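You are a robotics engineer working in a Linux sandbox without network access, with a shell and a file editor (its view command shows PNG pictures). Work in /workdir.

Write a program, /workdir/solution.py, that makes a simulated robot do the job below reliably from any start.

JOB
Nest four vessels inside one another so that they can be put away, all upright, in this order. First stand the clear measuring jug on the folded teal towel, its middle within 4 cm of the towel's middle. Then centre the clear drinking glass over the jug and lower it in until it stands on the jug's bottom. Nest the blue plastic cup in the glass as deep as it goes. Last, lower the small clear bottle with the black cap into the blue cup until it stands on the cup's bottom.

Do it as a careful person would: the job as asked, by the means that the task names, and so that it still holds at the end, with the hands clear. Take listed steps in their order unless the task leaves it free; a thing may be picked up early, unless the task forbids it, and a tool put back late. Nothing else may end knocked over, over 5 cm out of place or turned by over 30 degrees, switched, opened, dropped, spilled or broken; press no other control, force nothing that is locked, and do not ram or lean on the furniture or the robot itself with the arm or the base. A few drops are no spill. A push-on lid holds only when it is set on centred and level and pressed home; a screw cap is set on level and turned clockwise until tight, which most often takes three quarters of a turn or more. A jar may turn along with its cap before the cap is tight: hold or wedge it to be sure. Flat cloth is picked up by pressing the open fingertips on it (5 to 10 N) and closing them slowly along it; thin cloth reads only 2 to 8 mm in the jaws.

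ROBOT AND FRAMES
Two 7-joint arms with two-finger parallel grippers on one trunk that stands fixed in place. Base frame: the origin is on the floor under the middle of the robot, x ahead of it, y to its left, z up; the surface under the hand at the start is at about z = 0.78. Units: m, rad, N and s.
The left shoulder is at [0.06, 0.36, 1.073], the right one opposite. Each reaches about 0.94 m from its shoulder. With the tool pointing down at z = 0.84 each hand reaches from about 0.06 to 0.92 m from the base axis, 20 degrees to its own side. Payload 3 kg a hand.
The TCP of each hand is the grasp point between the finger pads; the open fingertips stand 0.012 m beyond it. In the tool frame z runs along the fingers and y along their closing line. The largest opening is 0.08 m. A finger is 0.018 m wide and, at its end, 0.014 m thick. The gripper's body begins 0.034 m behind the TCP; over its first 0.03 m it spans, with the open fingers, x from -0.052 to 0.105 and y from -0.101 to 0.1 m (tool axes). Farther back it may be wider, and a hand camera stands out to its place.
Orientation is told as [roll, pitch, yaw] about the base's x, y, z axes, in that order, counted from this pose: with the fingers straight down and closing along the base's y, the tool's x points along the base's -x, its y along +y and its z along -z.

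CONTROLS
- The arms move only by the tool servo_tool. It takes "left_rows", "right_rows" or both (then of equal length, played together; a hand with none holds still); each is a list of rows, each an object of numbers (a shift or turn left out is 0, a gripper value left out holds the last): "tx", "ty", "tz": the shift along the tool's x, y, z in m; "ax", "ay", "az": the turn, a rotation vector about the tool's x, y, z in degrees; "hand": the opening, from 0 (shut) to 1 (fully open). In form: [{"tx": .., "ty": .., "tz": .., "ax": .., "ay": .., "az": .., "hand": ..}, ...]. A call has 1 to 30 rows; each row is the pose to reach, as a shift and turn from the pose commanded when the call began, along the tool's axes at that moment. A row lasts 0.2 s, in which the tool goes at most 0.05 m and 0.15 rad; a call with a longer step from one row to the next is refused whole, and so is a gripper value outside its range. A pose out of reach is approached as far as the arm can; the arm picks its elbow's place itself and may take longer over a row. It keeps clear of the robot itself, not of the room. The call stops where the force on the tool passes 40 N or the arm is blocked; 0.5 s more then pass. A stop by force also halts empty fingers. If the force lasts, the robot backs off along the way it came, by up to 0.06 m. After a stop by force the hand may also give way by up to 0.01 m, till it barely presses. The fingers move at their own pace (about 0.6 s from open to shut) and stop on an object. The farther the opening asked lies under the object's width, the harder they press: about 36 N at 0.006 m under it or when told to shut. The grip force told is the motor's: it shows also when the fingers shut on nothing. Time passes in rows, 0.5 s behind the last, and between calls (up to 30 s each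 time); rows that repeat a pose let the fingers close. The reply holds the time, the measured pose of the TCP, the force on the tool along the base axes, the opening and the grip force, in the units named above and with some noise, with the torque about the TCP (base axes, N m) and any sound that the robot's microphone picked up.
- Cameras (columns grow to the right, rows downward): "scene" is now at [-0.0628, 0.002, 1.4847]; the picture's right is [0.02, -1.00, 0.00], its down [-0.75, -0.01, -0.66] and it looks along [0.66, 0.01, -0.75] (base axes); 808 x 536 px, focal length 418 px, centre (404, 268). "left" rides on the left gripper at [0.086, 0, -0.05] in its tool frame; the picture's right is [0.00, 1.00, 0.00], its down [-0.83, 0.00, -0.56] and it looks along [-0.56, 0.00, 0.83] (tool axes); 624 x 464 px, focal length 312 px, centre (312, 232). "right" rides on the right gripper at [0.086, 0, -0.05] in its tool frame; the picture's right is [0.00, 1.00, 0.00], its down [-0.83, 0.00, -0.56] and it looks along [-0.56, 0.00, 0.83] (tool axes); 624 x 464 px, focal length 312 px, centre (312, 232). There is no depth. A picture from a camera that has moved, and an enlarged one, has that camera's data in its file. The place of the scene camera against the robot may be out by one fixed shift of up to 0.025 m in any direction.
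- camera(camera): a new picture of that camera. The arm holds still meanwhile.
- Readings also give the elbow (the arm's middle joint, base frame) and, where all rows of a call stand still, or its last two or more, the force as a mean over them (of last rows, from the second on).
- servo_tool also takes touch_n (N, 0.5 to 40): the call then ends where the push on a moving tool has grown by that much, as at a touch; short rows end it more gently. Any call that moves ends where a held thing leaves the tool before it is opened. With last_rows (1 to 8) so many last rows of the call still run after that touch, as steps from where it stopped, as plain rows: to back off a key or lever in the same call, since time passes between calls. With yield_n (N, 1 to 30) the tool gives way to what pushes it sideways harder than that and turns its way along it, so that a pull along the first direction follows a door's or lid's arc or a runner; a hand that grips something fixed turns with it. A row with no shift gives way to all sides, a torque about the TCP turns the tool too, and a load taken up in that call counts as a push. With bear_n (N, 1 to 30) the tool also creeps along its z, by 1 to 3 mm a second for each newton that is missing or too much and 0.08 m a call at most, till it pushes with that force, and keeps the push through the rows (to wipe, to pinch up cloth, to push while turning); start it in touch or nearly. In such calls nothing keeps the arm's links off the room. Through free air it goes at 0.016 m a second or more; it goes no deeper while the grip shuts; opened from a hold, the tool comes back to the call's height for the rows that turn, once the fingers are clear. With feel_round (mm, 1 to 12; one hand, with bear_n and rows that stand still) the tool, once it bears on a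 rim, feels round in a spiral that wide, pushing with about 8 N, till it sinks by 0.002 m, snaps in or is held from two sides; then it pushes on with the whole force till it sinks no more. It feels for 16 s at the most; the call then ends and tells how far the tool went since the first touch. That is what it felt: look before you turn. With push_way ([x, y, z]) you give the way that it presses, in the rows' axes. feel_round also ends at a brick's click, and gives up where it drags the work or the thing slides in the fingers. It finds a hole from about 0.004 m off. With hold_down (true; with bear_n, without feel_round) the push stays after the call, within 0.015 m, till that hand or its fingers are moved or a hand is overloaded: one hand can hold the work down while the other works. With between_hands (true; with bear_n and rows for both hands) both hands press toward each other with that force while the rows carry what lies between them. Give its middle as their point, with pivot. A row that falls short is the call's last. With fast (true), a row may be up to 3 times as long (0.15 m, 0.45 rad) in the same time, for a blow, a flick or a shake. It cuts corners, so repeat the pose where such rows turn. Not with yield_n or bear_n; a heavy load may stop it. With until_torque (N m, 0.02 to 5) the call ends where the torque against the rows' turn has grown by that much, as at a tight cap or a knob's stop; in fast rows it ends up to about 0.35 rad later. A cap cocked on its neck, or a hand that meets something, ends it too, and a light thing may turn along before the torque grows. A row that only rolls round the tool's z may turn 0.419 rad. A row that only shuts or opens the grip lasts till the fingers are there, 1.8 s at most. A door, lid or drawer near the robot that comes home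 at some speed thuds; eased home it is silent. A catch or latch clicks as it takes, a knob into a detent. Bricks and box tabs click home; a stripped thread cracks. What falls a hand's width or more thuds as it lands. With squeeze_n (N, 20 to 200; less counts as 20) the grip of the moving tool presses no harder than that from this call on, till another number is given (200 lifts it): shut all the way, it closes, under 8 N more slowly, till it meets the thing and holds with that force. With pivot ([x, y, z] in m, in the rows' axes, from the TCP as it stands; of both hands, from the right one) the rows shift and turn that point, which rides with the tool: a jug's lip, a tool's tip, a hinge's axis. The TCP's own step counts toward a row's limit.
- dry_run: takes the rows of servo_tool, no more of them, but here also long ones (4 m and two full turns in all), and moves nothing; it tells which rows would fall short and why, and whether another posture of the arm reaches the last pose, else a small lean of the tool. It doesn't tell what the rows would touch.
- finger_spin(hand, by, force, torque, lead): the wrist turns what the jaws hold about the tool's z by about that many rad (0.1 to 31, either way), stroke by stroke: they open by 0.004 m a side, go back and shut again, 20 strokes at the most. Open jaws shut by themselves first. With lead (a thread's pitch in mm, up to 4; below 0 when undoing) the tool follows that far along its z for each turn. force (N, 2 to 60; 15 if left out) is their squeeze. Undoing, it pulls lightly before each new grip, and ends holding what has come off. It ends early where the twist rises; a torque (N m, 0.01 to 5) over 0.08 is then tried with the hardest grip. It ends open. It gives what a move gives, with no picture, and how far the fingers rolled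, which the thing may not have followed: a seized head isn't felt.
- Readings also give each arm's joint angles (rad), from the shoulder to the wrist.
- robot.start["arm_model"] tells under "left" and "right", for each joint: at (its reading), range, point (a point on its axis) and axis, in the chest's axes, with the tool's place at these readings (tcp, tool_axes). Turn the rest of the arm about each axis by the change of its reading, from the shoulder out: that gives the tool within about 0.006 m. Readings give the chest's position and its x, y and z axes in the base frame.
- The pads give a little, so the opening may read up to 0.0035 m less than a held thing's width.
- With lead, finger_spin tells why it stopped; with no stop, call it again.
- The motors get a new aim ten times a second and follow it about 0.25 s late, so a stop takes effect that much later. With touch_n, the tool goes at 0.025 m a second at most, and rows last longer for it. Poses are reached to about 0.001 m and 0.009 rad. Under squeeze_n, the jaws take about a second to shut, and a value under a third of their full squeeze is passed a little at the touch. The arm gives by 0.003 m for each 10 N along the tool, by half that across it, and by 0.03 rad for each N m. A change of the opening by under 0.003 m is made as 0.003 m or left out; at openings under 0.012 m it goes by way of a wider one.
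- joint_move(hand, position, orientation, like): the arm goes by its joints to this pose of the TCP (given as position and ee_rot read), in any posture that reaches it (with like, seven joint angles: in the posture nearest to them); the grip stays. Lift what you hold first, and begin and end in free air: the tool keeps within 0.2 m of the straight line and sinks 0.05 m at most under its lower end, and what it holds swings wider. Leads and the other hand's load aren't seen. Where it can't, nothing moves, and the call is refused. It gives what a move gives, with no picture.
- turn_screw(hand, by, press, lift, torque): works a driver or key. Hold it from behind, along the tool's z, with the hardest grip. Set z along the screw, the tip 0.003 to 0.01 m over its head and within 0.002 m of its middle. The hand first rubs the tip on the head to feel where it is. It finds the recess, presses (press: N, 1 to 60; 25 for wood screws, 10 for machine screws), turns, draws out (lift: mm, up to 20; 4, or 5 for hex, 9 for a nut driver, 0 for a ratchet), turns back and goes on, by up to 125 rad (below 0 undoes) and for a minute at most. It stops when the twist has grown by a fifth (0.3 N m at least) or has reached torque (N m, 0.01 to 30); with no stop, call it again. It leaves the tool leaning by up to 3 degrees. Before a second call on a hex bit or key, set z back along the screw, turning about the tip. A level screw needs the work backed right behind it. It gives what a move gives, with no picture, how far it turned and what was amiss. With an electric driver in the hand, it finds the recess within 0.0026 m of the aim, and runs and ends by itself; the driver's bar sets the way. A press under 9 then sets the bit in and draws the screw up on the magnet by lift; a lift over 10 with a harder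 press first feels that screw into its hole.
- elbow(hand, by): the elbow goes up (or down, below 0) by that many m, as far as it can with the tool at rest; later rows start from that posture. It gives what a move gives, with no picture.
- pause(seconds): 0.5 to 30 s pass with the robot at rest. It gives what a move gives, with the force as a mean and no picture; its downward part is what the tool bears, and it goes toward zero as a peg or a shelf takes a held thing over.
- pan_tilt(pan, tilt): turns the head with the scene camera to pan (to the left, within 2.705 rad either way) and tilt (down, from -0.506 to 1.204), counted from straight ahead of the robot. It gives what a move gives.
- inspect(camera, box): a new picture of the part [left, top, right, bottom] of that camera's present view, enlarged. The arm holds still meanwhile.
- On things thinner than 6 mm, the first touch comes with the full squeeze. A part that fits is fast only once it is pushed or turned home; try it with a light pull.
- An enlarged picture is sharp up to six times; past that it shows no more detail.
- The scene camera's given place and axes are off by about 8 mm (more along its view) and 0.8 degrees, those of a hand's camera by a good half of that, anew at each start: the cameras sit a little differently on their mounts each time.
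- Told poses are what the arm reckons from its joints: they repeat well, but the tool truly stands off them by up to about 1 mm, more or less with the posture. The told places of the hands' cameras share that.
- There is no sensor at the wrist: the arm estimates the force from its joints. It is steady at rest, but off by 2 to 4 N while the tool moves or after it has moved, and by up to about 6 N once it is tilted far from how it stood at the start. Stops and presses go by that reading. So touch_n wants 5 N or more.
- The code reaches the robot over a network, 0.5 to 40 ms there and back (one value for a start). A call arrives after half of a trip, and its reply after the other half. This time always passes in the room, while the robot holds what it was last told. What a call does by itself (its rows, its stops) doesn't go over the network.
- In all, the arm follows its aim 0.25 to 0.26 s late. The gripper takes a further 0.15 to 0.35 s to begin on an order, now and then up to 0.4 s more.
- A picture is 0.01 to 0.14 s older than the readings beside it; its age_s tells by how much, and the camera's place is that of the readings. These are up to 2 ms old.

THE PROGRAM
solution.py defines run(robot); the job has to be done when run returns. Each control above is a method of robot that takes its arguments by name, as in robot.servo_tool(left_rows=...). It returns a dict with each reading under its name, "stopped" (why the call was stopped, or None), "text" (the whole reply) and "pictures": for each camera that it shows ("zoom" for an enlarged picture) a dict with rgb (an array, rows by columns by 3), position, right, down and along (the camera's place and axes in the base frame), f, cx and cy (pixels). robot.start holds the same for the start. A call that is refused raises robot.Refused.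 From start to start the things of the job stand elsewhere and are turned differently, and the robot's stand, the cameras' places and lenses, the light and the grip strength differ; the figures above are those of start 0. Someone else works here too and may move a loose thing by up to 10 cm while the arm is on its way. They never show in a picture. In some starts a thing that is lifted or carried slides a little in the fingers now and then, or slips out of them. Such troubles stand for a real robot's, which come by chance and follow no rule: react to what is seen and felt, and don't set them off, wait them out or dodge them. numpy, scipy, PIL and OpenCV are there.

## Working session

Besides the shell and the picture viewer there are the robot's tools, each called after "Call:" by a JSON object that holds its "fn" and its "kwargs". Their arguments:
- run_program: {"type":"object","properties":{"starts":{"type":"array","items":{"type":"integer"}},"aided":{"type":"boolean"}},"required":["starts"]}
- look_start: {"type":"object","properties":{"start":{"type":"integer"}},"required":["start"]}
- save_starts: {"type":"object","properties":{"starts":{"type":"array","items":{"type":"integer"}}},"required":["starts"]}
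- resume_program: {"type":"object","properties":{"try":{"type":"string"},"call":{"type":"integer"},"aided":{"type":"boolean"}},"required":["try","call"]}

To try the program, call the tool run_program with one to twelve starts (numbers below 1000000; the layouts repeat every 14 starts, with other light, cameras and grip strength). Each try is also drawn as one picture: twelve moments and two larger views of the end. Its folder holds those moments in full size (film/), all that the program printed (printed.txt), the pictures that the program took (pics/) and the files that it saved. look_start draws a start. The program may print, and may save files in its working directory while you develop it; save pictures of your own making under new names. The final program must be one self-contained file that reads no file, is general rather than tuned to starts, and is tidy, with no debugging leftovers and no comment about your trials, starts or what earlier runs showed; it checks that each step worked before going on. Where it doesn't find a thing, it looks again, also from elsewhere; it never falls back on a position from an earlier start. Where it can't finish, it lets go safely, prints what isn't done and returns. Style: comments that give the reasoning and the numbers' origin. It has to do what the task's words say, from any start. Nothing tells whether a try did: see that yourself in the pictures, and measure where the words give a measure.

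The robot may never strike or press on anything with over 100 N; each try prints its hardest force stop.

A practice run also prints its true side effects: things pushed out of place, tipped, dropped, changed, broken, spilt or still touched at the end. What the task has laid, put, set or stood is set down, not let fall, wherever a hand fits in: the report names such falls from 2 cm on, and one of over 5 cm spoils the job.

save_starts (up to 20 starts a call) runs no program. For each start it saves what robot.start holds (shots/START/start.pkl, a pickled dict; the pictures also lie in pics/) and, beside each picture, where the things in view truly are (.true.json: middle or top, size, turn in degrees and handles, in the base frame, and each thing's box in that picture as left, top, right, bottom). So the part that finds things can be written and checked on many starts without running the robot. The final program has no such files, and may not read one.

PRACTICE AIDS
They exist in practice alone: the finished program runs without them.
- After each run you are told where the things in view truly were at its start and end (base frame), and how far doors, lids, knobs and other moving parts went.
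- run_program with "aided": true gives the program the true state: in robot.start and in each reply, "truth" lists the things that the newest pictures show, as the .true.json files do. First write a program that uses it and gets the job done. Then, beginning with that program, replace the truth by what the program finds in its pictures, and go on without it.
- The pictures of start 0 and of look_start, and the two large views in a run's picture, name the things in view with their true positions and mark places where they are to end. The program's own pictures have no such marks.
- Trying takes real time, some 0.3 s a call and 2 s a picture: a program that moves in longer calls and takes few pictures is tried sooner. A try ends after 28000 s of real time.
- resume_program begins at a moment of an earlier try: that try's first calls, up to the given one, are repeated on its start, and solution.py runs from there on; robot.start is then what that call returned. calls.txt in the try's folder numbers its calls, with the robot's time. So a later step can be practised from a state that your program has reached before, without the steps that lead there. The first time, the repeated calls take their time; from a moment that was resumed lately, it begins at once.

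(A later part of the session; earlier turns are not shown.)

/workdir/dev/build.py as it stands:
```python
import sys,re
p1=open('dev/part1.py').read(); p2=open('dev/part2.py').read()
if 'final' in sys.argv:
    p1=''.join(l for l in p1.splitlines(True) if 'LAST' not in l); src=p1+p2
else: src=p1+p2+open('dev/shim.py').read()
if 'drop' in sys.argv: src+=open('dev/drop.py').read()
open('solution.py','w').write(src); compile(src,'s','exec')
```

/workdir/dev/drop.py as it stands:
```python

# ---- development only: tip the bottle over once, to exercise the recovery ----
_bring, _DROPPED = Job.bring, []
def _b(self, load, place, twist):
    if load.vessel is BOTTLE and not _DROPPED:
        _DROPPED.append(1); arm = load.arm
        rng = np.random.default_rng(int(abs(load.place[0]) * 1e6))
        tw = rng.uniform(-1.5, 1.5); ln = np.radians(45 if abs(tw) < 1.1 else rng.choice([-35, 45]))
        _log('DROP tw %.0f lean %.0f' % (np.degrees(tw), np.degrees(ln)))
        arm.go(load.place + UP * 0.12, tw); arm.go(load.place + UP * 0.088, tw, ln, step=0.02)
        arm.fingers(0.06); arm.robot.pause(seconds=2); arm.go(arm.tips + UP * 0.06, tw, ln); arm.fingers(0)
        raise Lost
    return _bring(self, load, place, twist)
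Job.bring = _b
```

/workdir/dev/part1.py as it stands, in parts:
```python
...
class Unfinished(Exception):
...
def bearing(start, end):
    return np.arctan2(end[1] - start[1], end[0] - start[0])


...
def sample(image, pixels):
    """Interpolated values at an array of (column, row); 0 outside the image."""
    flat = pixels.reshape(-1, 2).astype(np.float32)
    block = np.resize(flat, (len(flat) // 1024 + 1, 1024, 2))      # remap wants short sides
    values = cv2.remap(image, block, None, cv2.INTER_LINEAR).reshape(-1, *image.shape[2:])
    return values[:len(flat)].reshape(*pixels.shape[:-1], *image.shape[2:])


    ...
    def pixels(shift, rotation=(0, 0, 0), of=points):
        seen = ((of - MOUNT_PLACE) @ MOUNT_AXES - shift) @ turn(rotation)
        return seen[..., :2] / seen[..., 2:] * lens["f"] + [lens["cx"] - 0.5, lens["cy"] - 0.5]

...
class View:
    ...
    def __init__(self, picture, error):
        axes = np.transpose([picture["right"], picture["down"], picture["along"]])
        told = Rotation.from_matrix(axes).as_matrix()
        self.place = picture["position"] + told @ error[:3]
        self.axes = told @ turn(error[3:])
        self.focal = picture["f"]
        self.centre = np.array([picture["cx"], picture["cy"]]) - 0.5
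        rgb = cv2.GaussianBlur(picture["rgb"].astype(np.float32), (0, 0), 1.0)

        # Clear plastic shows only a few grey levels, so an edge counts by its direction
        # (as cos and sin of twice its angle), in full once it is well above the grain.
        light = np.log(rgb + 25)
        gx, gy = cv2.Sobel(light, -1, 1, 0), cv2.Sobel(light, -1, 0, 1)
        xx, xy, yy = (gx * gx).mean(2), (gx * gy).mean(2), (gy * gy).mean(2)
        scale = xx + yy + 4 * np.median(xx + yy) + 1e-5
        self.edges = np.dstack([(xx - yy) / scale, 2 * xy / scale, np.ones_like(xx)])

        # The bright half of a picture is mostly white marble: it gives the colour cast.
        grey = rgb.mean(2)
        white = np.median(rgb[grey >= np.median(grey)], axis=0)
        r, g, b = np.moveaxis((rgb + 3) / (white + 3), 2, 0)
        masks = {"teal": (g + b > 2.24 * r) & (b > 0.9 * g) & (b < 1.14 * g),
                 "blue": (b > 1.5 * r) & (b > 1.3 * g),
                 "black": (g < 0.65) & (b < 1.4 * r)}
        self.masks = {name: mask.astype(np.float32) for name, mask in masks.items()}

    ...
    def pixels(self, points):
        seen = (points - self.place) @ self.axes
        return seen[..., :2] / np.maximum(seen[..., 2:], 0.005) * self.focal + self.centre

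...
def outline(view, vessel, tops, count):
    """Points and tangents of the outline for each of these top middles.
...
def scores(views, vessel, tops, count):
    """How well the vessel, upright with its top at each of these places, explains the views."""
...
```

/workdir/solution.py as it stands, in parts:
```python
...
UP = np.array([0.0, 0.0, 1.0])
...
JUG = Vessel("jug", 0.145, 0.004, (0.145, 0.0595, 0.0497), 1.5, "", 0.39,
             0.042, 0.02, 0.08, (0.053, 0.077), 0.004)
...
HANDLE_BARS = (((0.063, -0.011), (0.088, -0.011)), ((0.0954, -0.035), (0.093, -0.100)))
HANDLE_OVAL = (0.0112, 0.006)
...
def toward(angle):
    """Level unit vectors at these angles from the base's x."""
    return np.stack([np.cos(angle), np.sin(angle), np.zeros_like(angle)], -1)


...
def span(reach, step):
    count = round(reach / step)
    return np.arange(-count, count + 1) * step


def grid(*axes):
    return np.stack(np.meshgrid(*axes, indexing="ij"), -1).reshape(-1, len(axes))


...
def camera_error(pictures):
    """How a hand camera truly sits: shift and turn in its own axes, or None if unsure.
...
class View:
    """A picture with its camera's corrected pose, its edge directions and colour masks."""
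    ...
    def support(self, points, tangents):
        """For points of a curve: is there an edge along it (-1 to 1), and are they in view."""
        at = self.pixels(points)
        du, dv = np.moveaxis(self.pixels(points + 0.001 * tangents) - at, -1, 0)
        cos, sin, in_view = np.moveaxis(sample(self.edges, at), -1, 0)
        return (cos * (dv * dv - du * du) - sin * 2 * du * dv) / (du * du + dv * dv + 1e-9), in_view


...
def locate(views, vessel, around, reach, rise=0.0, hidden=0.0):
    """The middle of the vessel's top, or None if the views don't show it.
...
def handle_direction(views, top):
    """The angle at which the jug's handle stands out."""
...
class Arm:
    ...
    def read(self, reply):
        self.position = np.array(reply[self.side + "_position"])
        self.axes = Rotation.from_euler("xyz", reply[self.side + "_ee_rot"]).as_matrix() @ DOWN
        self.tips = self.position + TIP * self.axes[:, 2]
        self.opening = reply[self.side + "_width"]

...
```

View /tmp/m2.png

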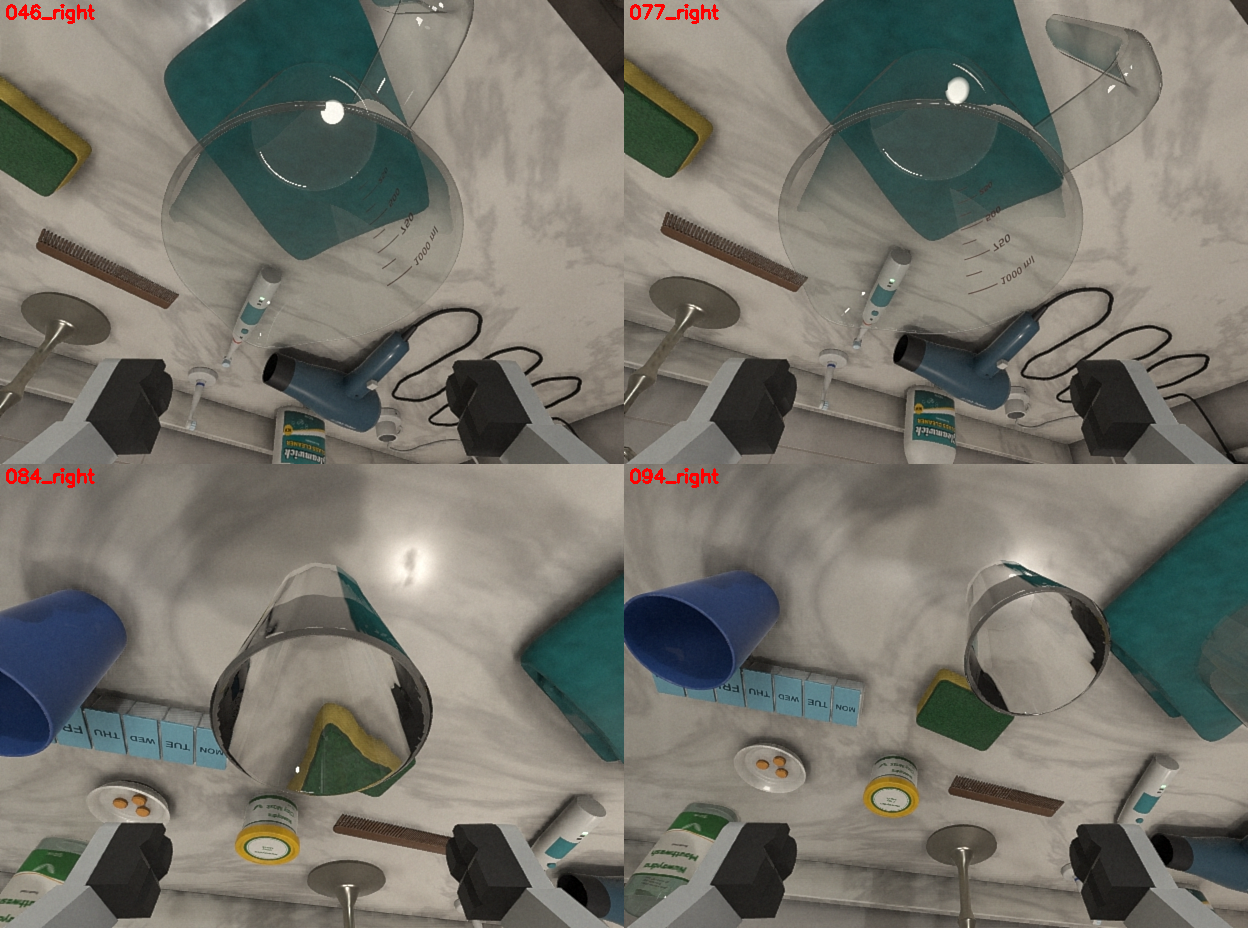

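```bash
cd /workdir && cat > dev/hcheck.py <<'E'
"""Handle estimate at the first take, from the pictures of runs (offline)."""
import cv2,numpy as np,json,sys,glob,os
sys.path.insert(0,'/workdir')
import solution as S
def pic(f):
    j=json.load(open(f[:-4]+'.json')); p={k:(np.array(v) if isinstance(v,list) else v) for k,v in j.items()}
    p['rgb']=cv2.imread(f)[...,::-1].copy(); return p
TRUE={9:-161,10:-42,11:166,12:-145,13:-91,0:-56,1:-155,2:107,3:-80,4:113,5:170,6:-173,7:92,8:136}
def load(d):
    L=sorted(f for f in glob.glob(d+'/pics/*_left.png') if '/000_' not in f)
    e=S.camera_error([pic(f) for f in L[:3]])
    return L,e
if __name__=='__main__':
  for d in sys.argv[1:]:
    st=int(d.split('start')[-1]); L,e=load(d)
    sv=[S.View(pic(f),e) for f in L[:3]]
    a,b=S.View(pic(L[3]),e),S.View(pic(L[4]),e)
    guess=a.place+np.array([0.086,0,0]); guess[2]=0.925
    t=S.locate([a],S.JUG,guess,0.13)
    if t is None: print(d,'none'); continue
    h=np.degrees(S.handle_direction([a,b],t))
    print(d,np.round(t,3),'est',h,'true',TRUE[st%14]%360,'err',round((h-TRUE[st%14]+180)%360-180), [os.path.basename(f) for f in L[3:5]])
E
python3 dev/hcheck.py runs/032_* runs/033_* runs/030_* runs/031_*
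```

```text
runs/032_start51 [0.701 0.43  0.925] est 199.0 true 199 err 0 ['016_left.png', '018_left.png']
runs/032_start52 [0.655 0.32  0.925] est 318.0 true 318 err 0 ['016_left.png', '018_left.png']
runs/032_start53 [0.759 0.487 0.925] est 165.0 true 166 err -1 ['016_left.png', '018_left.png']
runs/032_start54 [0.705 0.376 0.925] est 216.0 true 215 err 1 ['016_left.png', '018_left.png']
runs/032_start55 [0.782 0.234 0.925] est 270.0 true 269 err 1 ['016_left.png', '018_left.png']
runs/032_start56 [0.679 0.403 0.925] est 304.0 true 304 err 0 ['016_left.png', '018_left.png']
runs/032_start57 [0.767 0.422 0.925] est 206.0 true 205 err 1 ['016_left.png', '018_left.png']
runs/032_start58 [0.686 0.442 0.925] est 107.0 true 107 err 0 ['016_left.png', '018_left.png']
runs/032_start59 [0.775 0.464 0.925] est 280.0 true 280 err 0 ['016_left.png', '018_left.png']
runs/032_start60 [0.739 0.361 0.925] est 113.0 true 113 err 0 ['016_left.png', '018_left.png']
runs/032_start61 [0.839 0.285 0.925] est 170.0 true 170 err 0 ['016_left.png', '018_left.png']
runs/032_start62 [0.621 0.332 0.925] est 187.0 true 187 err 0 ['016_left.png', '018_left.png']
runs/033_start63 [0.661 0.29  0.925] est 92.0 true 92 err 0 ['016_left.png', '018_left.png']
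runs/033_start64 [0.783 0.311 0.925] est 136.0 true 136 err 0 ['016_left.png', '018_left.png']
runs/033_start65 [0.706 0.431 0.925] est 10.0 true 199 err 171 ['016_left.png', '018_left.png']
runs/033_start66 [0.655 0.319 0.925] est 317.0 true 318 err -1 ['016_left.png', '018_left.png']
runs/033_start67 [0.76  0.489 0.925] est 165.0 true 166 err -1 ['016_left.png', '018_left.png']
runs/033_start68 [0.705 0.374 0.925] est 216.0 true 215 err 1 ['016_left.png', '018_left.png']
runs/033_start69 [0.784 0.234 0.925] est 270.0 true 269 err 1 ['016_left.png', '018_left.png']
runs/033_start70 [0.678 0.403 0.925] est 304.0 true 304 err 0 ['016_left.png', '018_left.png']
runs/033_start71 [0.767 0.423 0.925] est 206.0 true 205 err 1 ['016_left.png', '018_left.png']
runs/033_start72 [0.69  0.443 0.925] est 106.0 true 107 err -1 ['016_left.png', '018_left.png']
runs/033_start73 [0.774 0.463 0.925] est 281.0 true 280 err 1 ['016_left.png', '018_left.png']
runs/033_start74 [0.736 0.361 0.925] est 113.0 true 113 err 0 ['016_left.png', '018_left.png']
runs/030_start28 [0.678 0.403 0.925] est 304.0 true 304 err 0 ['016_left.png', '018_left.png']
runs/030_start29 [0.767 0.423 0.925] est 206.0 true 205 err 1 ['016_left.png', '018_left.png']
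runs/030_start30 [0.688 0.444 0.925] est 107.0 true 107 err 0 ['016_left.png', '018_left.png']
runs/030_start31 [0.776 0.461 0.925] est 280.0 true 280 err 0 ['016_left.png', '018_left.png']
runs/030_start32 [0.737 0.357 0.925] est 112.0 true 113 err -1 ['016_left.png', '018_left.png']
runs/030_start33 [0.84  0.286 0.925] est 170.0 true 170 err 0 ['016_left.png', '018_left.png']
runs/030_start34 [0.622 0.331 0.925] est 187.0 true 187 err 0 ['016_left.png', '018_left.png']
runs/030_start35 [0.66  0.289 0.925] est 92.0 true 92 err 0 ['016_left.png', '018_left.png']
runs/030_start36 [0.781 0.313 0.925] est 136.0 true 136 err 0 ['016_left.png', '018_left.png']
runs/030_start37 [0.701 0.429 0.925] est 199.0 true 199 err 0 ['016_left.png', '018_left.png']
runs/030_start38 [0.656 0.321 0.925] est 318.0 true 318 err 0 ['016_left.png', '018_left.png']
runs/030_start39 [0.76  0.488 0.925] est 166.0 true 166 err 0 ['016_left.png', '018_left.png']
runs/031_start23 [0.7   0.429 0.925] est 199.0 true 199 err 0 ['016_left.png', '018_left.png']
runs/031_start40 [0.706 0.374 0.925] est 216.0 true 215 err 1 ['016_left.png', '018_left.png']
runs/031_start41 [0.783 0.234 0.925] est 269.0 true 269 err 0 ['016_left.png', '018_left.png']
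runs/031_start42 [0.675 0.404 0.925] est 304.0 true 304 err 0 ['016_left.png', '018_left.png']
runs/031_start43 [0.765 0.422 0.925] est 205.0 true 205 err 0 ['016_left.png', '018_left.png']
runs/031_start44 [0.688 0.441 0.925] est 107.0 true 107 err 0 ['016_left.png', '018_left.png']
runs/031_start45 [0.775 0.463 0.925] est 280.0 true 280 err 0 ['016_left.png', '018_left.png']
runs/031_start46 [0.74  0.359 0.925] est 113.0 true 113 err 0 ['016_left.png', '018_left.png']
runs/031_start47 [0.842 0.287 0.925] est 170.0 true 170 err 0 ['016_left.png', '018_left.png']
runs/031_start48 [0.622 0.332 0.925] est 187.0 true 187 err 0 ['016_left.png', '018_left.png']
runs/031_start49 [0.662 0.29  0.925] est 92.0 true 92 err 0 ['016_left.png', '018_left.png']
runs/031_start50 [0.78  0.313 0.925] est 136.0 true 136 err 0 ['016_left.png', '018_left.png']
```

```bash
cd /workdir && cat > dev/hmargin.py <<'E'
import sys,os,pickle; sys.path.insert(0,'/workdir/dev'); sys.path.insert(0,'/workdir')
from hcheck import *
from solution import *
def hscore(views, top):
    angles = np.radians(np.arange(0.0, 360.0))
    out = toward(angles)[:, None]
    across, score = np.cross(UP, out), 0
    wide, thick = HANDLE_OVAL
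    for ends in HANDLE_BARS:
        line = np.linspace(*ends, 10)
        points = top + out * line[:, :1] + UP * line[:, 1:]
        along = (points[:, -1:] - points[:, :1]) / np.linalg.norm(line[-1] - line[0])
        flat = np.cross(along, across)
        for view in views:
            normal = np.cross(along, points - view.place)
            a, b = wide * np.sum(normal * across, -1), thick * np.sum(normal * flat, -1)
            way = np.arctan2(b, a)[..., None]
            edge = wide * np.cos(way) * across + thick * np.sin(way) * flat
            for side in (1, -1):
                score = score + view.support(points + side * edge, along)[0].sum(1)
    return score
def margin(s,true):
    d=abs((np.arange(360)-true+180)%360-180)
    return s[d<6].max(), s[d>25].max()
if __name__=='__main__':
  for d in sys.argv[1:]:
    st=int(d.split('start')[-1]); L,e=load(d); true=TRUE[st%14]%360
    a,b=View(pic(L[3]),e),View(pic(L[4]),e)
    guess=a.place+np.array([0.086,0,0]); guess[2]=0.925
    t=locate([a],JUG,guess,0.13); t2=locate([a,b],JUG,t,0.012)
    m1=margin(hscore([a,b],t),true)
    m2=margin(hscore([a,b],t2),true) if t2 is not None else (0,0)
    offs=grid(span(0.004,0.002),span(0.004,0.002),[0])
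    m3=margin(np.max([hscore([a,b],t+o) for o in offs],0),true)
    print(d[5:],'d2',np.round((t2-t)[:2]*1000,1) if t2 is not None else None,'one %.0f/%.0f  both %.0f/%.0f  search %.0f/%.0f'%(*m1,*m2,*m3))
E
python3 dev/hmargin.py runs/032_* runs/033_* runs/030_* runs/031_*
python3 - <<'E'
import cv2,numpy as np
d='/workdir/runs/033_start65/pics/'
cv2.imwrite('/tmp/m2.png',np.hstack([cv2.imread(d+n+'.png') for n in ('016_left','018_left')]))
E
```

```text
032_start51 d2 [0.2 0.1] one 49/21  both 49/21  search 49/24
032_start52 d2 [-0.1  0.1] one 48/12  both 48/12  search 49/13
032_start53 d2 [ 0.3 -0.1] one 40/18  both 42/18  search 46/21
032_start54 d2 [-0.2  0.1] one 50/16  both 52/16  search 51/16
032_start55 d2 [0.5 0.6] one 45/9  both 44/11  search 45/15
032_start56 d2 [0.4 0.3] one 42/12  both 39/12  search 43/16
032_start57 d2 [-0.2  0.1] one 36/14  both 36/14  search 41/17
032_start58 d2 [-0.2  0.2] one 42/9  both 43/9  search 42/11
032_start59 d2 [0.1 0.5] one 45/25  both 48/25  search 49/28
032_start60 d2 [-0.   0.1] one 35/13  both 36/12  search 43/16
032_start61 d2 [0.2 0.1] one 37/15  both 36/15  search 37/17
032_start62 d2 [-0.   0.2] one 32/12  both 33/12  search 36/15
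033_start63 d2 [0.2 0.2] one 48/11  both 48/11  search 49/14
033_start64 d2 [ 0.1 -0.2] one 42/9  both 43/9  search 46/10
033_start65 d2 [-4.6 -1. ] one 20/24  both 24/23  search 27/26
033_start66 d2 [ 0.1 -0.2] one 40/10  both 39/10  search 43/12
033_start67 d2 [0.2 0.1] one 40/18  both 39/18  search 40/21
033_start68 d2 [-0.   0.1] one 52/17  both 52/17  search 52/18
033_start69 d2 [0.  0.2] one 35/12  both 36/13  search 40/17
033_start70 d2 [-0.1  0.5] one 49/12  both 46/13  search 50/14
033_start71 d2 [-0.   0.3] one 41/17  both 46/17  search 45/17
033_start72 d2 [0.2 0.2] one 43/7  both 43/7  search 47/9
033_start73 d2 [0.4 0.6] one 42/26  both 40/26  search 44/28
033_start74 d2 [0.1 0.1] one 45/17  both 44/18  search 47/20
030_start28 d2 [0.1 0.7] one 45/11  both 47/12  search 52/14
030_start29 d2 [0.  0.5] one 34/13  both 38/13  search 43/17
030_start30 d2 [-0.2  0.2] one 52/10  both 52/9  search 55/13
030_start31 d2 [0.3 0.7] one 49/24  both 46/24  search 49/26
030_start32 d2 [0.4 0.4] one 51/14  both 50/14  search 53/16
030_start33 d2 [ 0.7 -0.1] one 33/16  both 34/16  search 35/16
030_start34 d2 [0.1 0.4] one 31/12  both 27/12  search 31/15
030_start35 d2 [0.1 0.4] one 49/12  both 48/12  search 49/14
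030_start36 d2 [ 0.3 -0.3] one 44/8  both 47/8  search 49/10
030_start37 d2 [-0.1  0. ] one 37/20  both 36/20  search 41/22
030_start38 d2 [ 0.5 -0.4] one 42/15  both 40/14  search 47/15
030_start39 d2 [0.2 0.4] one 45/18  both 45/18  search 48/22
031_start23 d2 [0.3 0.1] one 41/23  both 40/23  search 41/25
031_start40 d2 [-0.   0.2] one 53/16  both 53/16  search 53/18
031_start41 d2 [-0.   0.5] one 45/12  both 46/12  search 47/17
031_start42 d2 [-0. -0.] one 47/12  both 47/12  search 51/15
031_start43 d2 [-0.   0.1] one 37/15  both 37/15  search 43/19
031_start44 d2 [-0.1  0.3] one 48/10  both 48/10  search 48/13
031_start45 d2 [0.3 0.8] one 43/25  both 44/24  search 44/27
031_start46 d2 [0.4 0.4] one 49/10  both 47/10  search 50/13
031_start47 d2 [0.2 0.3] one 30/15  both 28/15  search 32/16
031_start48 d2 [0.2 0. ] one 25/13  both 25/13  search 25/13
031_start49 d2 [0.1 0.2] one 55/13  both 54/13  search 55/15
031_start50 d2 [-0.2 -0.2] one 50/8  both 48/8  search 50/11
```

View /tmp/m2.png

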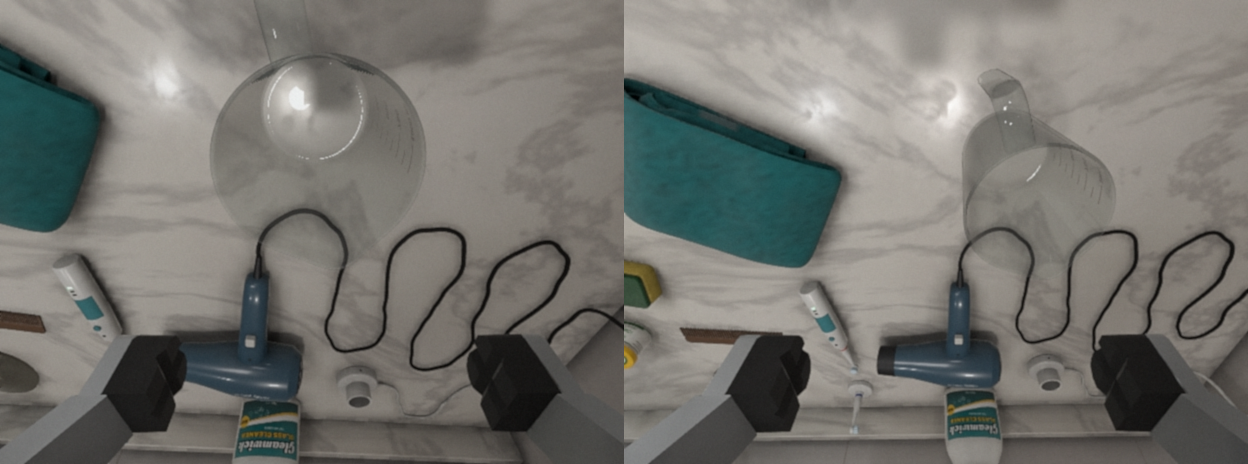

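```bash
cd /workdir && python3 - <<'E'
import sys; sys.path.insert(0,'dev')
from hmargin import *
for d in ('runs/033_start65','runs/032_start51','runs/030_start37'):
    L,e=load(d); print(d,np.round(e*1000,1))
    for f in L[:7]:
        v=View(pic(f),e); t=locate([v],JUG,np.array([.7005,.429,.925]),0.02,hidden=0.5)
        tops=np.array([.7005,.429,.925])+grid(span(0.01,0.0005),span(0.01,0.0005),[0])
        s=scores([v],JUG,tops,96)
        print(os.path.basename(f),None if t is None else np.round(t,4),np.round(tops[s.argmax()],4),round(s.max(),2),'age',pic(f)['age_s'], 'h',np.round(margin(hscore([v],t),199)) if t is not None else '')
E
```

```text
runs/033_start65 [-4.3  3.7 13.  -5.4  1.   1.9]
002_left.png [0.7041 0.4307 0.925 ] [0.703 0.431 0.925] 0.51 age 0.039 h [13. 14.]
004_left.png [0.7031 0.4299 0.925 ] [0.7025 0.4295 0.925 ] 0.63 age 0.051 h [16. 13.]
006_left.png [0.7035 0.4303 0.925 ] [0.7035 0.4305 0.925 ] 0.71 age 0.039 h [22. 16.]
016_left.png [0.7058 0.4305 0.925 ] [0.705  0.4295 0.925 ] 0.48 age 0.046 h [ 8. 14.]
018_left.png [0.7013 0.4295 0.925 ] [0.701  0.4295 0.925 ] 0.59 age 0.048 h [21. 16.]
020_left.png [0.701  0.4283 0.925 ] [0.7    0.4285 0.925 ] 0.59 age 0.043 h [17. 18.]
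025_left.png [0.6998 0.4279 0.925 ] [0.7005 0.4305 0.925 ] 0.63 age 0.045 h [7. 7.]
runs/032_start51 [ 2.8 -2.2 -9.6 -3.2 11.2  4.1]
002_left.png [0.7024 0.4306 0.925 ] [0.7015 0.43   0.925 ] 0.57 age 0.041 h [21. 13.]
004_left.png [0.7019 0.4307 0.925 ] [0.7015 0.4305 0.925 ] 0.68 age 0.033 h [22. 14.]
006_left.png [0.702  0.4304 0.925 ] [0.702  0.4305 0.925 ] 0.74 age 0.025 h [24. 16.]
016_left.png [0.7007 0.4302 0.925 ] [0.7005 0.43   0.925 ] 0.68 age 0.02 h [27. 11.]
018_left.png [0.7009 0.4301 0.925 ] [0.7    0.4295 0.925 ] 0.61 age 0.039 h [21. 14.]
020_left.png [0.6999 0.4308 0.925 ] [0.7    0.4305 0.925 ] 0.63 age 0.031 h [27. 19.]
025_left.png [0.7006 0.4283 0.925 ] [0.7   0.43  0.925] 0.63 age 0.043 h [21. 15.]
runs/030_start37 [ 1.   0.9 -4.7 -0.5  3.5  0.5]
002_left.png [0.7008 0.4307 0.925 ] [0.7   0.43  0.925] 0.47 age 0.021 h [19. 13.]
004_left.png [0.6999 0.429  0.925 ] [0.6995 0.429  0.925 ] 0.63 age 0.045 h [17. 12.]
006_left.png [0.7002 0.4287 0.925 ] [0.7    0.4285 0.925 ] 0.64 age 0.036 h [25. 14.]
016_left.png [0.7006 0.4289 0.925 ] [0.7005 0.429  0.925 ] 0.62 age 0.044 h [21. 13.]
018_left.png [0.7    0.4288 0.925 ] [0.6995 0.4285 0.925 ] 0.56 age 0.032 h [17. 13.]
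020_left.png [0.7008 0.4295 0.925 ] [0.7005 0.43   0.925 ] 0.54 age 0.04 h [30. 17.]
025_left.png [0.7008 0.4296 0.925 ] [0.701  0.4295 0.925 ] 0.6 age 0.028 h [20. 18.]
```

```bash
cd /workdir && python3 - <<'E'
import sys; sys.path.insert(0,'dev')
from hmargin import *
for d in ('runs/033_start65','runs/032_start51'):
    L,e=load(d); print(d,np.round(e*1000,1), pic(L[0])['f'])
    for f in L[3:6]:
        v=View(pic(f),e)
        tops=np.array([.7005,.429,.925])+grid(span(0.008,0.001),span(0.008,0.001),span(0.012,0.001))
        s=scores([v],JUG,tops,96); t=tops[s.argmax()]
        print(os.path.basename(f),np.round(t,4),round(s.max(),2),'h',np.round(margin(hscore([v],t),199)))
    a,b=View(pic(L[3]),e),View(pic(L[4]),e)
    t=locate([a,b],JUG,np.array([.7005,.429,.925]),0.01,rise=0.01); print('both',np.round(t,4),np.round(margin(hscore([a,b],t),199)))
L,e=load('runs/033_start65'); g=[]
for f in L[3:5]:
    p=pic(f); v=View(p,e); im=cv2.resize(cv2.convertScaleAbs(p['rgb'][...,::-1],alpha=2,beta=-130),None,fx=2,fy=2,interpolation=cv2.INTER_CUBIC)
    top=np.array([.7013,.4295,.925])
    pts,_=outline(v,JUG,top[None],96)
    for u in v.pixels(pts[0]): cv2.circle(im,tuple(int(round(x)) for x in (u+0.5)*2),1,(0,0,255),-1)
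    out=toward(np.radians(199.)); across=np.cross(UP,out); wide,thick=HANDLE_OVAL
    for ends in HANDLE_BARS:
        line=np.linspace(*ends,10); points=top+out*line[:,:1]+UP*line[:,1:]
        along=(points[-1]-points[0])/np.linalg.norm(line[-1]-line[0]); flat=np.cross(along,across)
        n=np.cross(along,points-v.place); way=np.arctan2(thick*(n@flat),wide*(n@across))[:,None]
        edge=wide*np.cos(way)*across+thick*np.sin(way)*flat
        for s in (1,-1):
            for u in v.pixels(points+s*edge): cv2.circle(im,tuple(int(round(x)) for x in (u+0.5)*2),1,(0,255,0),-1)
    g.append(im[:620,350:1050])
cv2.imwrite('/tmp/m2.png',np.hstack(g))
E
```

```text
runs/033_start65 [-4.3  3.7 13.  -5.4  1.   1.9] 312.4
016_left.png [0.7055 0.431  0.931 ] 0.5 h [ 6. 13.]
018_left.png [0.7005 0.429  0.927 ] 0.6 h [20. 16.]
020_left.png [0.7005 0.429  0.926 ] 0.6 h [13. 19.]
both [0.7026 0.4297 0.9231] [22. 23.]
runs/032_start51 [ 2.8 -2.2 -9.6 -3.2 11.2  4.1] 312.4
016_left.png [0.7005 0.43   0.926 ] 0.71 h [26. 11.]
018_left.png [0.6995 0.429  0.927 ] 0.61 h [19. 15.]
020_left.png [0.6995 0.431  0.926 ] 0.65 h [26. 19.]
both [0.7006 0.4301 0.9257] [50. 22.]
```

View /tmp/m2.png

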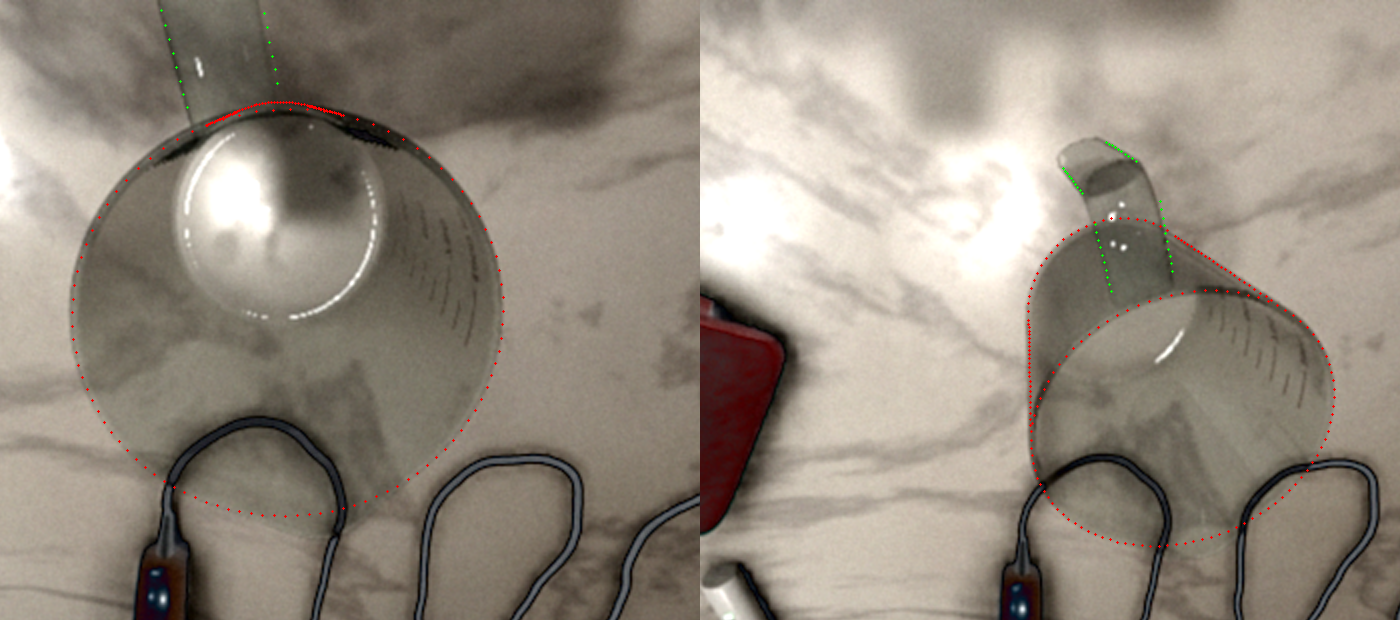

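```bash
cd /workdir && cat > dev/hvar.py <<'E'
import sys; sys.path.insert(0,'/workdir/dev')
from hmargin import *
def parts(views, top):
    angles = np.radians(np.arange(0.0, 360.0))
    out = toward(angles)[:, None]
    across = np.cross(UP, out)
    wide, thick = HANDLE_OVAL
    S_,D=[],[]
    for ends in HANDLE_BARS:
        line = np.linspace(*ends, 10)
        points = top + out * line[:, :1] + UP * line[:, 1:]
        along = (points[:, -1:] - points[:, :1]) / np.linalg.norm(line[-1] - line[0])
        flat = np.cross(along, across)
        for view in views:
            normal = np.cross(along, points - view.place)
            a, b = wide * np.sum(normal * across, -1), thick * np.sum(normal * flat, -1)
            way = np.arctan2(b, a)[..., None]
            edge = wide * np.cos(way) * across + thick * np.sin(way) * flat
            S_.append([view.support(points + side * edge, along)[0] for side in (1,-1)])
            D.append([sample(view.dark, view.pixels(points + side * edge)) for side in (1,-1)])
    return np.array(S_),np.array(D)      # bar*view, side, angle, point
def mk(f,e):
    p=pic(f); v=View(p,e)
    rgb=cv2.GaussianBlur(p['rgb'].astype(np.float32),(0,0),1.0)
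    g=np.log(rgb.mean(2)+25); k=np.ones((9,9),np.uint8)
    v.dark=(cv2.dilate(g,k)-cv2.erode(g,k))
    return v
VAR={'plain':lambda s,d:s.sum((0,1,3)),
     'min':lambda s,d:2*s.min(1).sum((0,2)),
     'minbar':lambda s,d:2*s.sum(3).min(1).sum(0),
     'soft.5':lambda s,d:(s*(d<0.5)).sum((0,1,3)),
     'soft.35':lambda s,d:(s*(d<0.35)).sum((0,1,3)),
     'soft.7':lambda s,d:(s*(d<0.7)).sum((0,1,3)),
     'soft+minbar':lambda s,d:2*(s*(d<0.5)).sum(3).min(1).sum(0),
     }
if __name__=='__main__':
  res={k:[] for k in VAR}; names=[]
  for d in sys.argv[1:]:
    st=int(d.split('start')[-1]); L,e=load(d); true=TRUE[st%14]%360
    a,b=mk(L[3],e),mk(L[4],e)
    guess=a.place+np.array([0.086,0,0]); guess[2]=0.925
    t=locate([a],JUG,guess,0.13); t2=locate([a,b],JUG,t,0.012)
    for tag,tt in (('1',t),('2',t2)):
        s,dk=parts([a,b],tt); names.append(d[5:]+tag)
        for k,f in VAR.items(): res[k].append(margin(f(s,dk),true))
  for k,r in res.items():
    r=np.array(r); q=r[:,0]/np.maximum(r[:,1],1); o=np.argsort(q)[:6]
    print(k,'median %.2f'%np.median(q),[(names[i][4:],int(r[i,0]),int(r[i,1])) for i in o])
E
python3 dev/hvar.py runs/032_* runs/033_* runs/030_* runs/031_*
```

```text
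plain median 2.89 [('start651', 20, 24), ('start652', 24, 22), ('start732', 40, 26), ('start731', 42, 25), ('start232', 40, 23), ('start451', 42, 24)]
min median 24.96 [('start482', 9, 5), ('start481', 9, 5), ('start342', 10, 5), ('start651', 4, 2), ('start341', 15, 5), ('start621', 14, 4)]
minbar median 7.52 [('start651', 5, 6), ('start652', 13, 8), ('start481', 13, 7), ('start482', 14, 7), ('start342', 17, 6), ('start381', 30, 11)]
soft.5 median 5.57 [('start651', 20, 8), ('start732', 33, 14), ('start451', 35, 14), ('start342', 16, 6), ('start731', 33, 12), ('start652', 24, 8)]
soft.35 median 5.55 [('start342', 14, 6), ('start732', 33, 14), ('start451', 33, 14), ('start651', 20, 8), ('start341', 16, 6), ('start731', 33, 12)]
soft.7 median 4.15 [('start651', 20, 15), ('start652', 24, 16), ('start481', 20, 9), ('start482', 21, 9), ('start232', 40, 17), ('start231', 41, 17)]
soft+minbar median 11.29 [('start651', 5, 4), ('start342', 6, 3), ('start481', 9, 2), ('start341', 14, 3), ('start482', 9, 2), ('start731', 19, 5)]
```

```bash
cd /workdir && cat > dev/hvar2.py <<'E'
import sys; sys.path.insert(0,'/workdir/dev')
from hvar import *
res={k:[] for k in VAR}; names=[]
for d in sys.argv[1:]:
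    R=sorted(f for f in glob.glob(d+'/pics/*_right.png') if '/000_' not in f)
    e=camera_error([pic(f) for f in R[:3]])
    P=[np.array(json.load(open(f[:-4]+'.json'))['position']) for f in R]
    last=P[-2],P[-1]
    pairs=[k for k in range(len(R)-1) if np.linalg.norm(P[k]-last[0])<0.008 and np.linalg.norm(P[k+1]-last[1])<0.008]
    data=[]
    for k in pairs:
        a,b=mk(R[k],e),mk(R[k+1],e)
        guess=a.place+0.086*toward(bearing([0.06,-0.36],a.place)); guess[2]=0.98
        t=locate([a,b],JUG,guess,0.04)
        if t is None: print('none',R[k]); continue
        data.append((R[k],parts([a,b],t)))
    true=np.argmax(sum(VAR['plain'](*p) for _,p in data))
    for f,p in data:
        names.append(f[9:].replace('/pics/',':')[:-10])
        for k,fn in VAR.items(): res[k].append(margin(fn(*p),true))
print(len(names))
for k,r in res.items():
    r=np.array(r); q=r[:,0]/np.maximum(r[:,1],1); o=np.argsort(q)[:6]
    print(k,'median %.2f'%np.median(q),[(names[i],int(r[i,0]),int(r[i,1])) for i in o])
E
python3 dev/hvar2.py runs/032_* runs/033_* runs/030_* runs/031_*
```

```text
194
plain median 4.04 [('start38:070', 38, 17), ('start40:120', 29, 13), ('start38:097', 37, 16), ('start38:125', 37, 16), ('start33:070', 37, 16), ('start33:042', 35, 15)]
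min median 28.25 [('start43:070', 29, 4), ('start71:070', 25, 3), ('start43:099', 30, 3), ('start43:127', 34, 4), ('start71:042', 22, 2), ('start60:114', 14, 1)]
minbar median 11.54 [('start40:254', 20, 6), ('start60:114', 23, 7), ('start60:145', 23, 7), ('start23:086', 37, 11), ('start43:070', 34, 9), ('start43:099', 35, 9)]
soft.5 median 5.65 [('start38:097', 36, 15), ('start38:125', 36, 15), ('start66:097', 43, 18), ('start54:042', 31, 12), ('start40:080', 24, 9), ('start40:254', 24, 9)]
soft.35 median 5.70 [('start29:042', 17, 12), ('start43:099', 18, 10), ('start29:098', 17, 10), ('start29:070', 18, 10), ('start43:127', 19, 11), ('start43:042', 21, 11)]
soft.7 median 5.10 [('start38:125', 37, 15), ('start38:097', 37, 15), ('start40:080', 26, 10), ('start66:097', 46, 18), ('start38:070', 38, 14), ('start40:254', 26, 10)]
soft+minbar median 13.61 [('start54:042', 18, 7), ('start43:042', 23, 9), ('start43:070', 28, 8), ('start29:042', 25, 7), ('start29:070', 27, 8), ('start40:080', 13, 3)]
```

```bash
cd /workdir && cp solution.py dev/solution_033.py && python3 - <<'E'
import re
f='dev/part1.py'; s=open(f).read()
old='''        self.edges = np.dstack([(xx - yy) / scale, 2 * xy / scale, np.ones_like(xx)])
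'''
new=old+'''
        # Within 9 px, clear plastic changes the light's logarithm by less than 0.5, even
        # over the dark towel. A stronger change is something behind it, such as a black cord.
        change = cv2.morphologyEx(light.mean(2), cv2.MORPH_GRADIENT, np.ones((9, 9), np.uint8))
        self.faint = (change < 0.5).astype(np.float32)
'''
assert s.count(old)==1; s=s.replace(old,new)
old='''            for side in (1, -1):
                score = score + view.support(points + side * edge, along)[0].sum(1)
'''
new='''            for side in (points + edge, points - edge):
                faint = sample(view.faint, view.pixels(side))
                score = score + np.sum(view.support(side, along)[0] * faint, 1)
'''
assert s.count(old)==1; s=s.replace(old,new)
open(f,'w').write(s)
E
python3 dev/build.py final && diff dev/solution_033.py solution.py; awk 'length>100' solution.py | wc -l
python3 dev/hcheck.py runs/032_* runs/033_* runs/030_* runs/031_* | awk '{for(i=1;i<=NF;i++) if($i=="err") print $(i+1)}' | sort -n | uniq -c
python3 - <<'E'
import sys; sys.path.insert(0,'/workdir/dev')
import os; os.chdir('/workdir')
from hvar import *
# margins with the mask exactly as the program makes it
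q=[]
for d in sorted(glob.glob('runs/03[0-3]_*')):
    st=int(d.split('start')[-1]); L,e=load(d); true=TRUE[st%14]%360
    a,b=View(pic(L[3]),e),View(pic(L[4]),e)
    for v in (a,b): v.dark=v.faint
    guess=a.place+np.array([0.086,0,0]); guess[2]=0.925
    s,m=parts([a,b],locate([a],JUG,guess,0.13)); r=margin((s*m).sum((0,1,3)),true); q.append(r[0]/r[1])
    R=sorted(f for f in glob.glob(d+'/pics/*_right.png') if '/000_' not in f)
    e=camera_error([pic(f) for f in R[:3]]); a,b=View(pic(R[-2]),e),View(pic(R[-1]),e)
    for v in (a,b): v.dark=v.faint
    guess=a.place+0.086*toward(bearing([0.06,-0.36],a.place)); guess[2]=0.98
    s,m=parts([a,b],locate([a,b],JUG,guess,0.04)); r=margin((s*m).sum((0,1,3)),s.sum((0,1,3)).argmax()); q.append(r[0]/r[1])
print(len(q),np.round(np.sort(q)[:6],2),np.median(q))
E
```

```text
207a208,212
>         # Within 9 px, clear plastic changes the light's logarithm by less than 0.5, even
>         # over the dark towel. A stronger change is something behind it, such as a black cord.
>         change = cv2.morphologyEx(light.mean(2), cv2.MORPH_GRADIENT, np.ones((9, 9), np.uint8))
>         self.faint = (change < 0.5).astype(np.float32)
> 
346,347c351,353
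<             for side in (1, -1):
<                 score = score + view.support(points + side * edge, along)[0].sum(1)
---
>             for side in (points + edge, points - edge):
>                 faint = sample(view.faint, view.pixels(side))
>                 score = score + np.sum(view.support(side, along)[0] * faint, 1)
0
      5 -1
     38 0
      5 1
96 [2.34 2.34 2.48 2.54 2.62 2.75] 5.559076696690894
```

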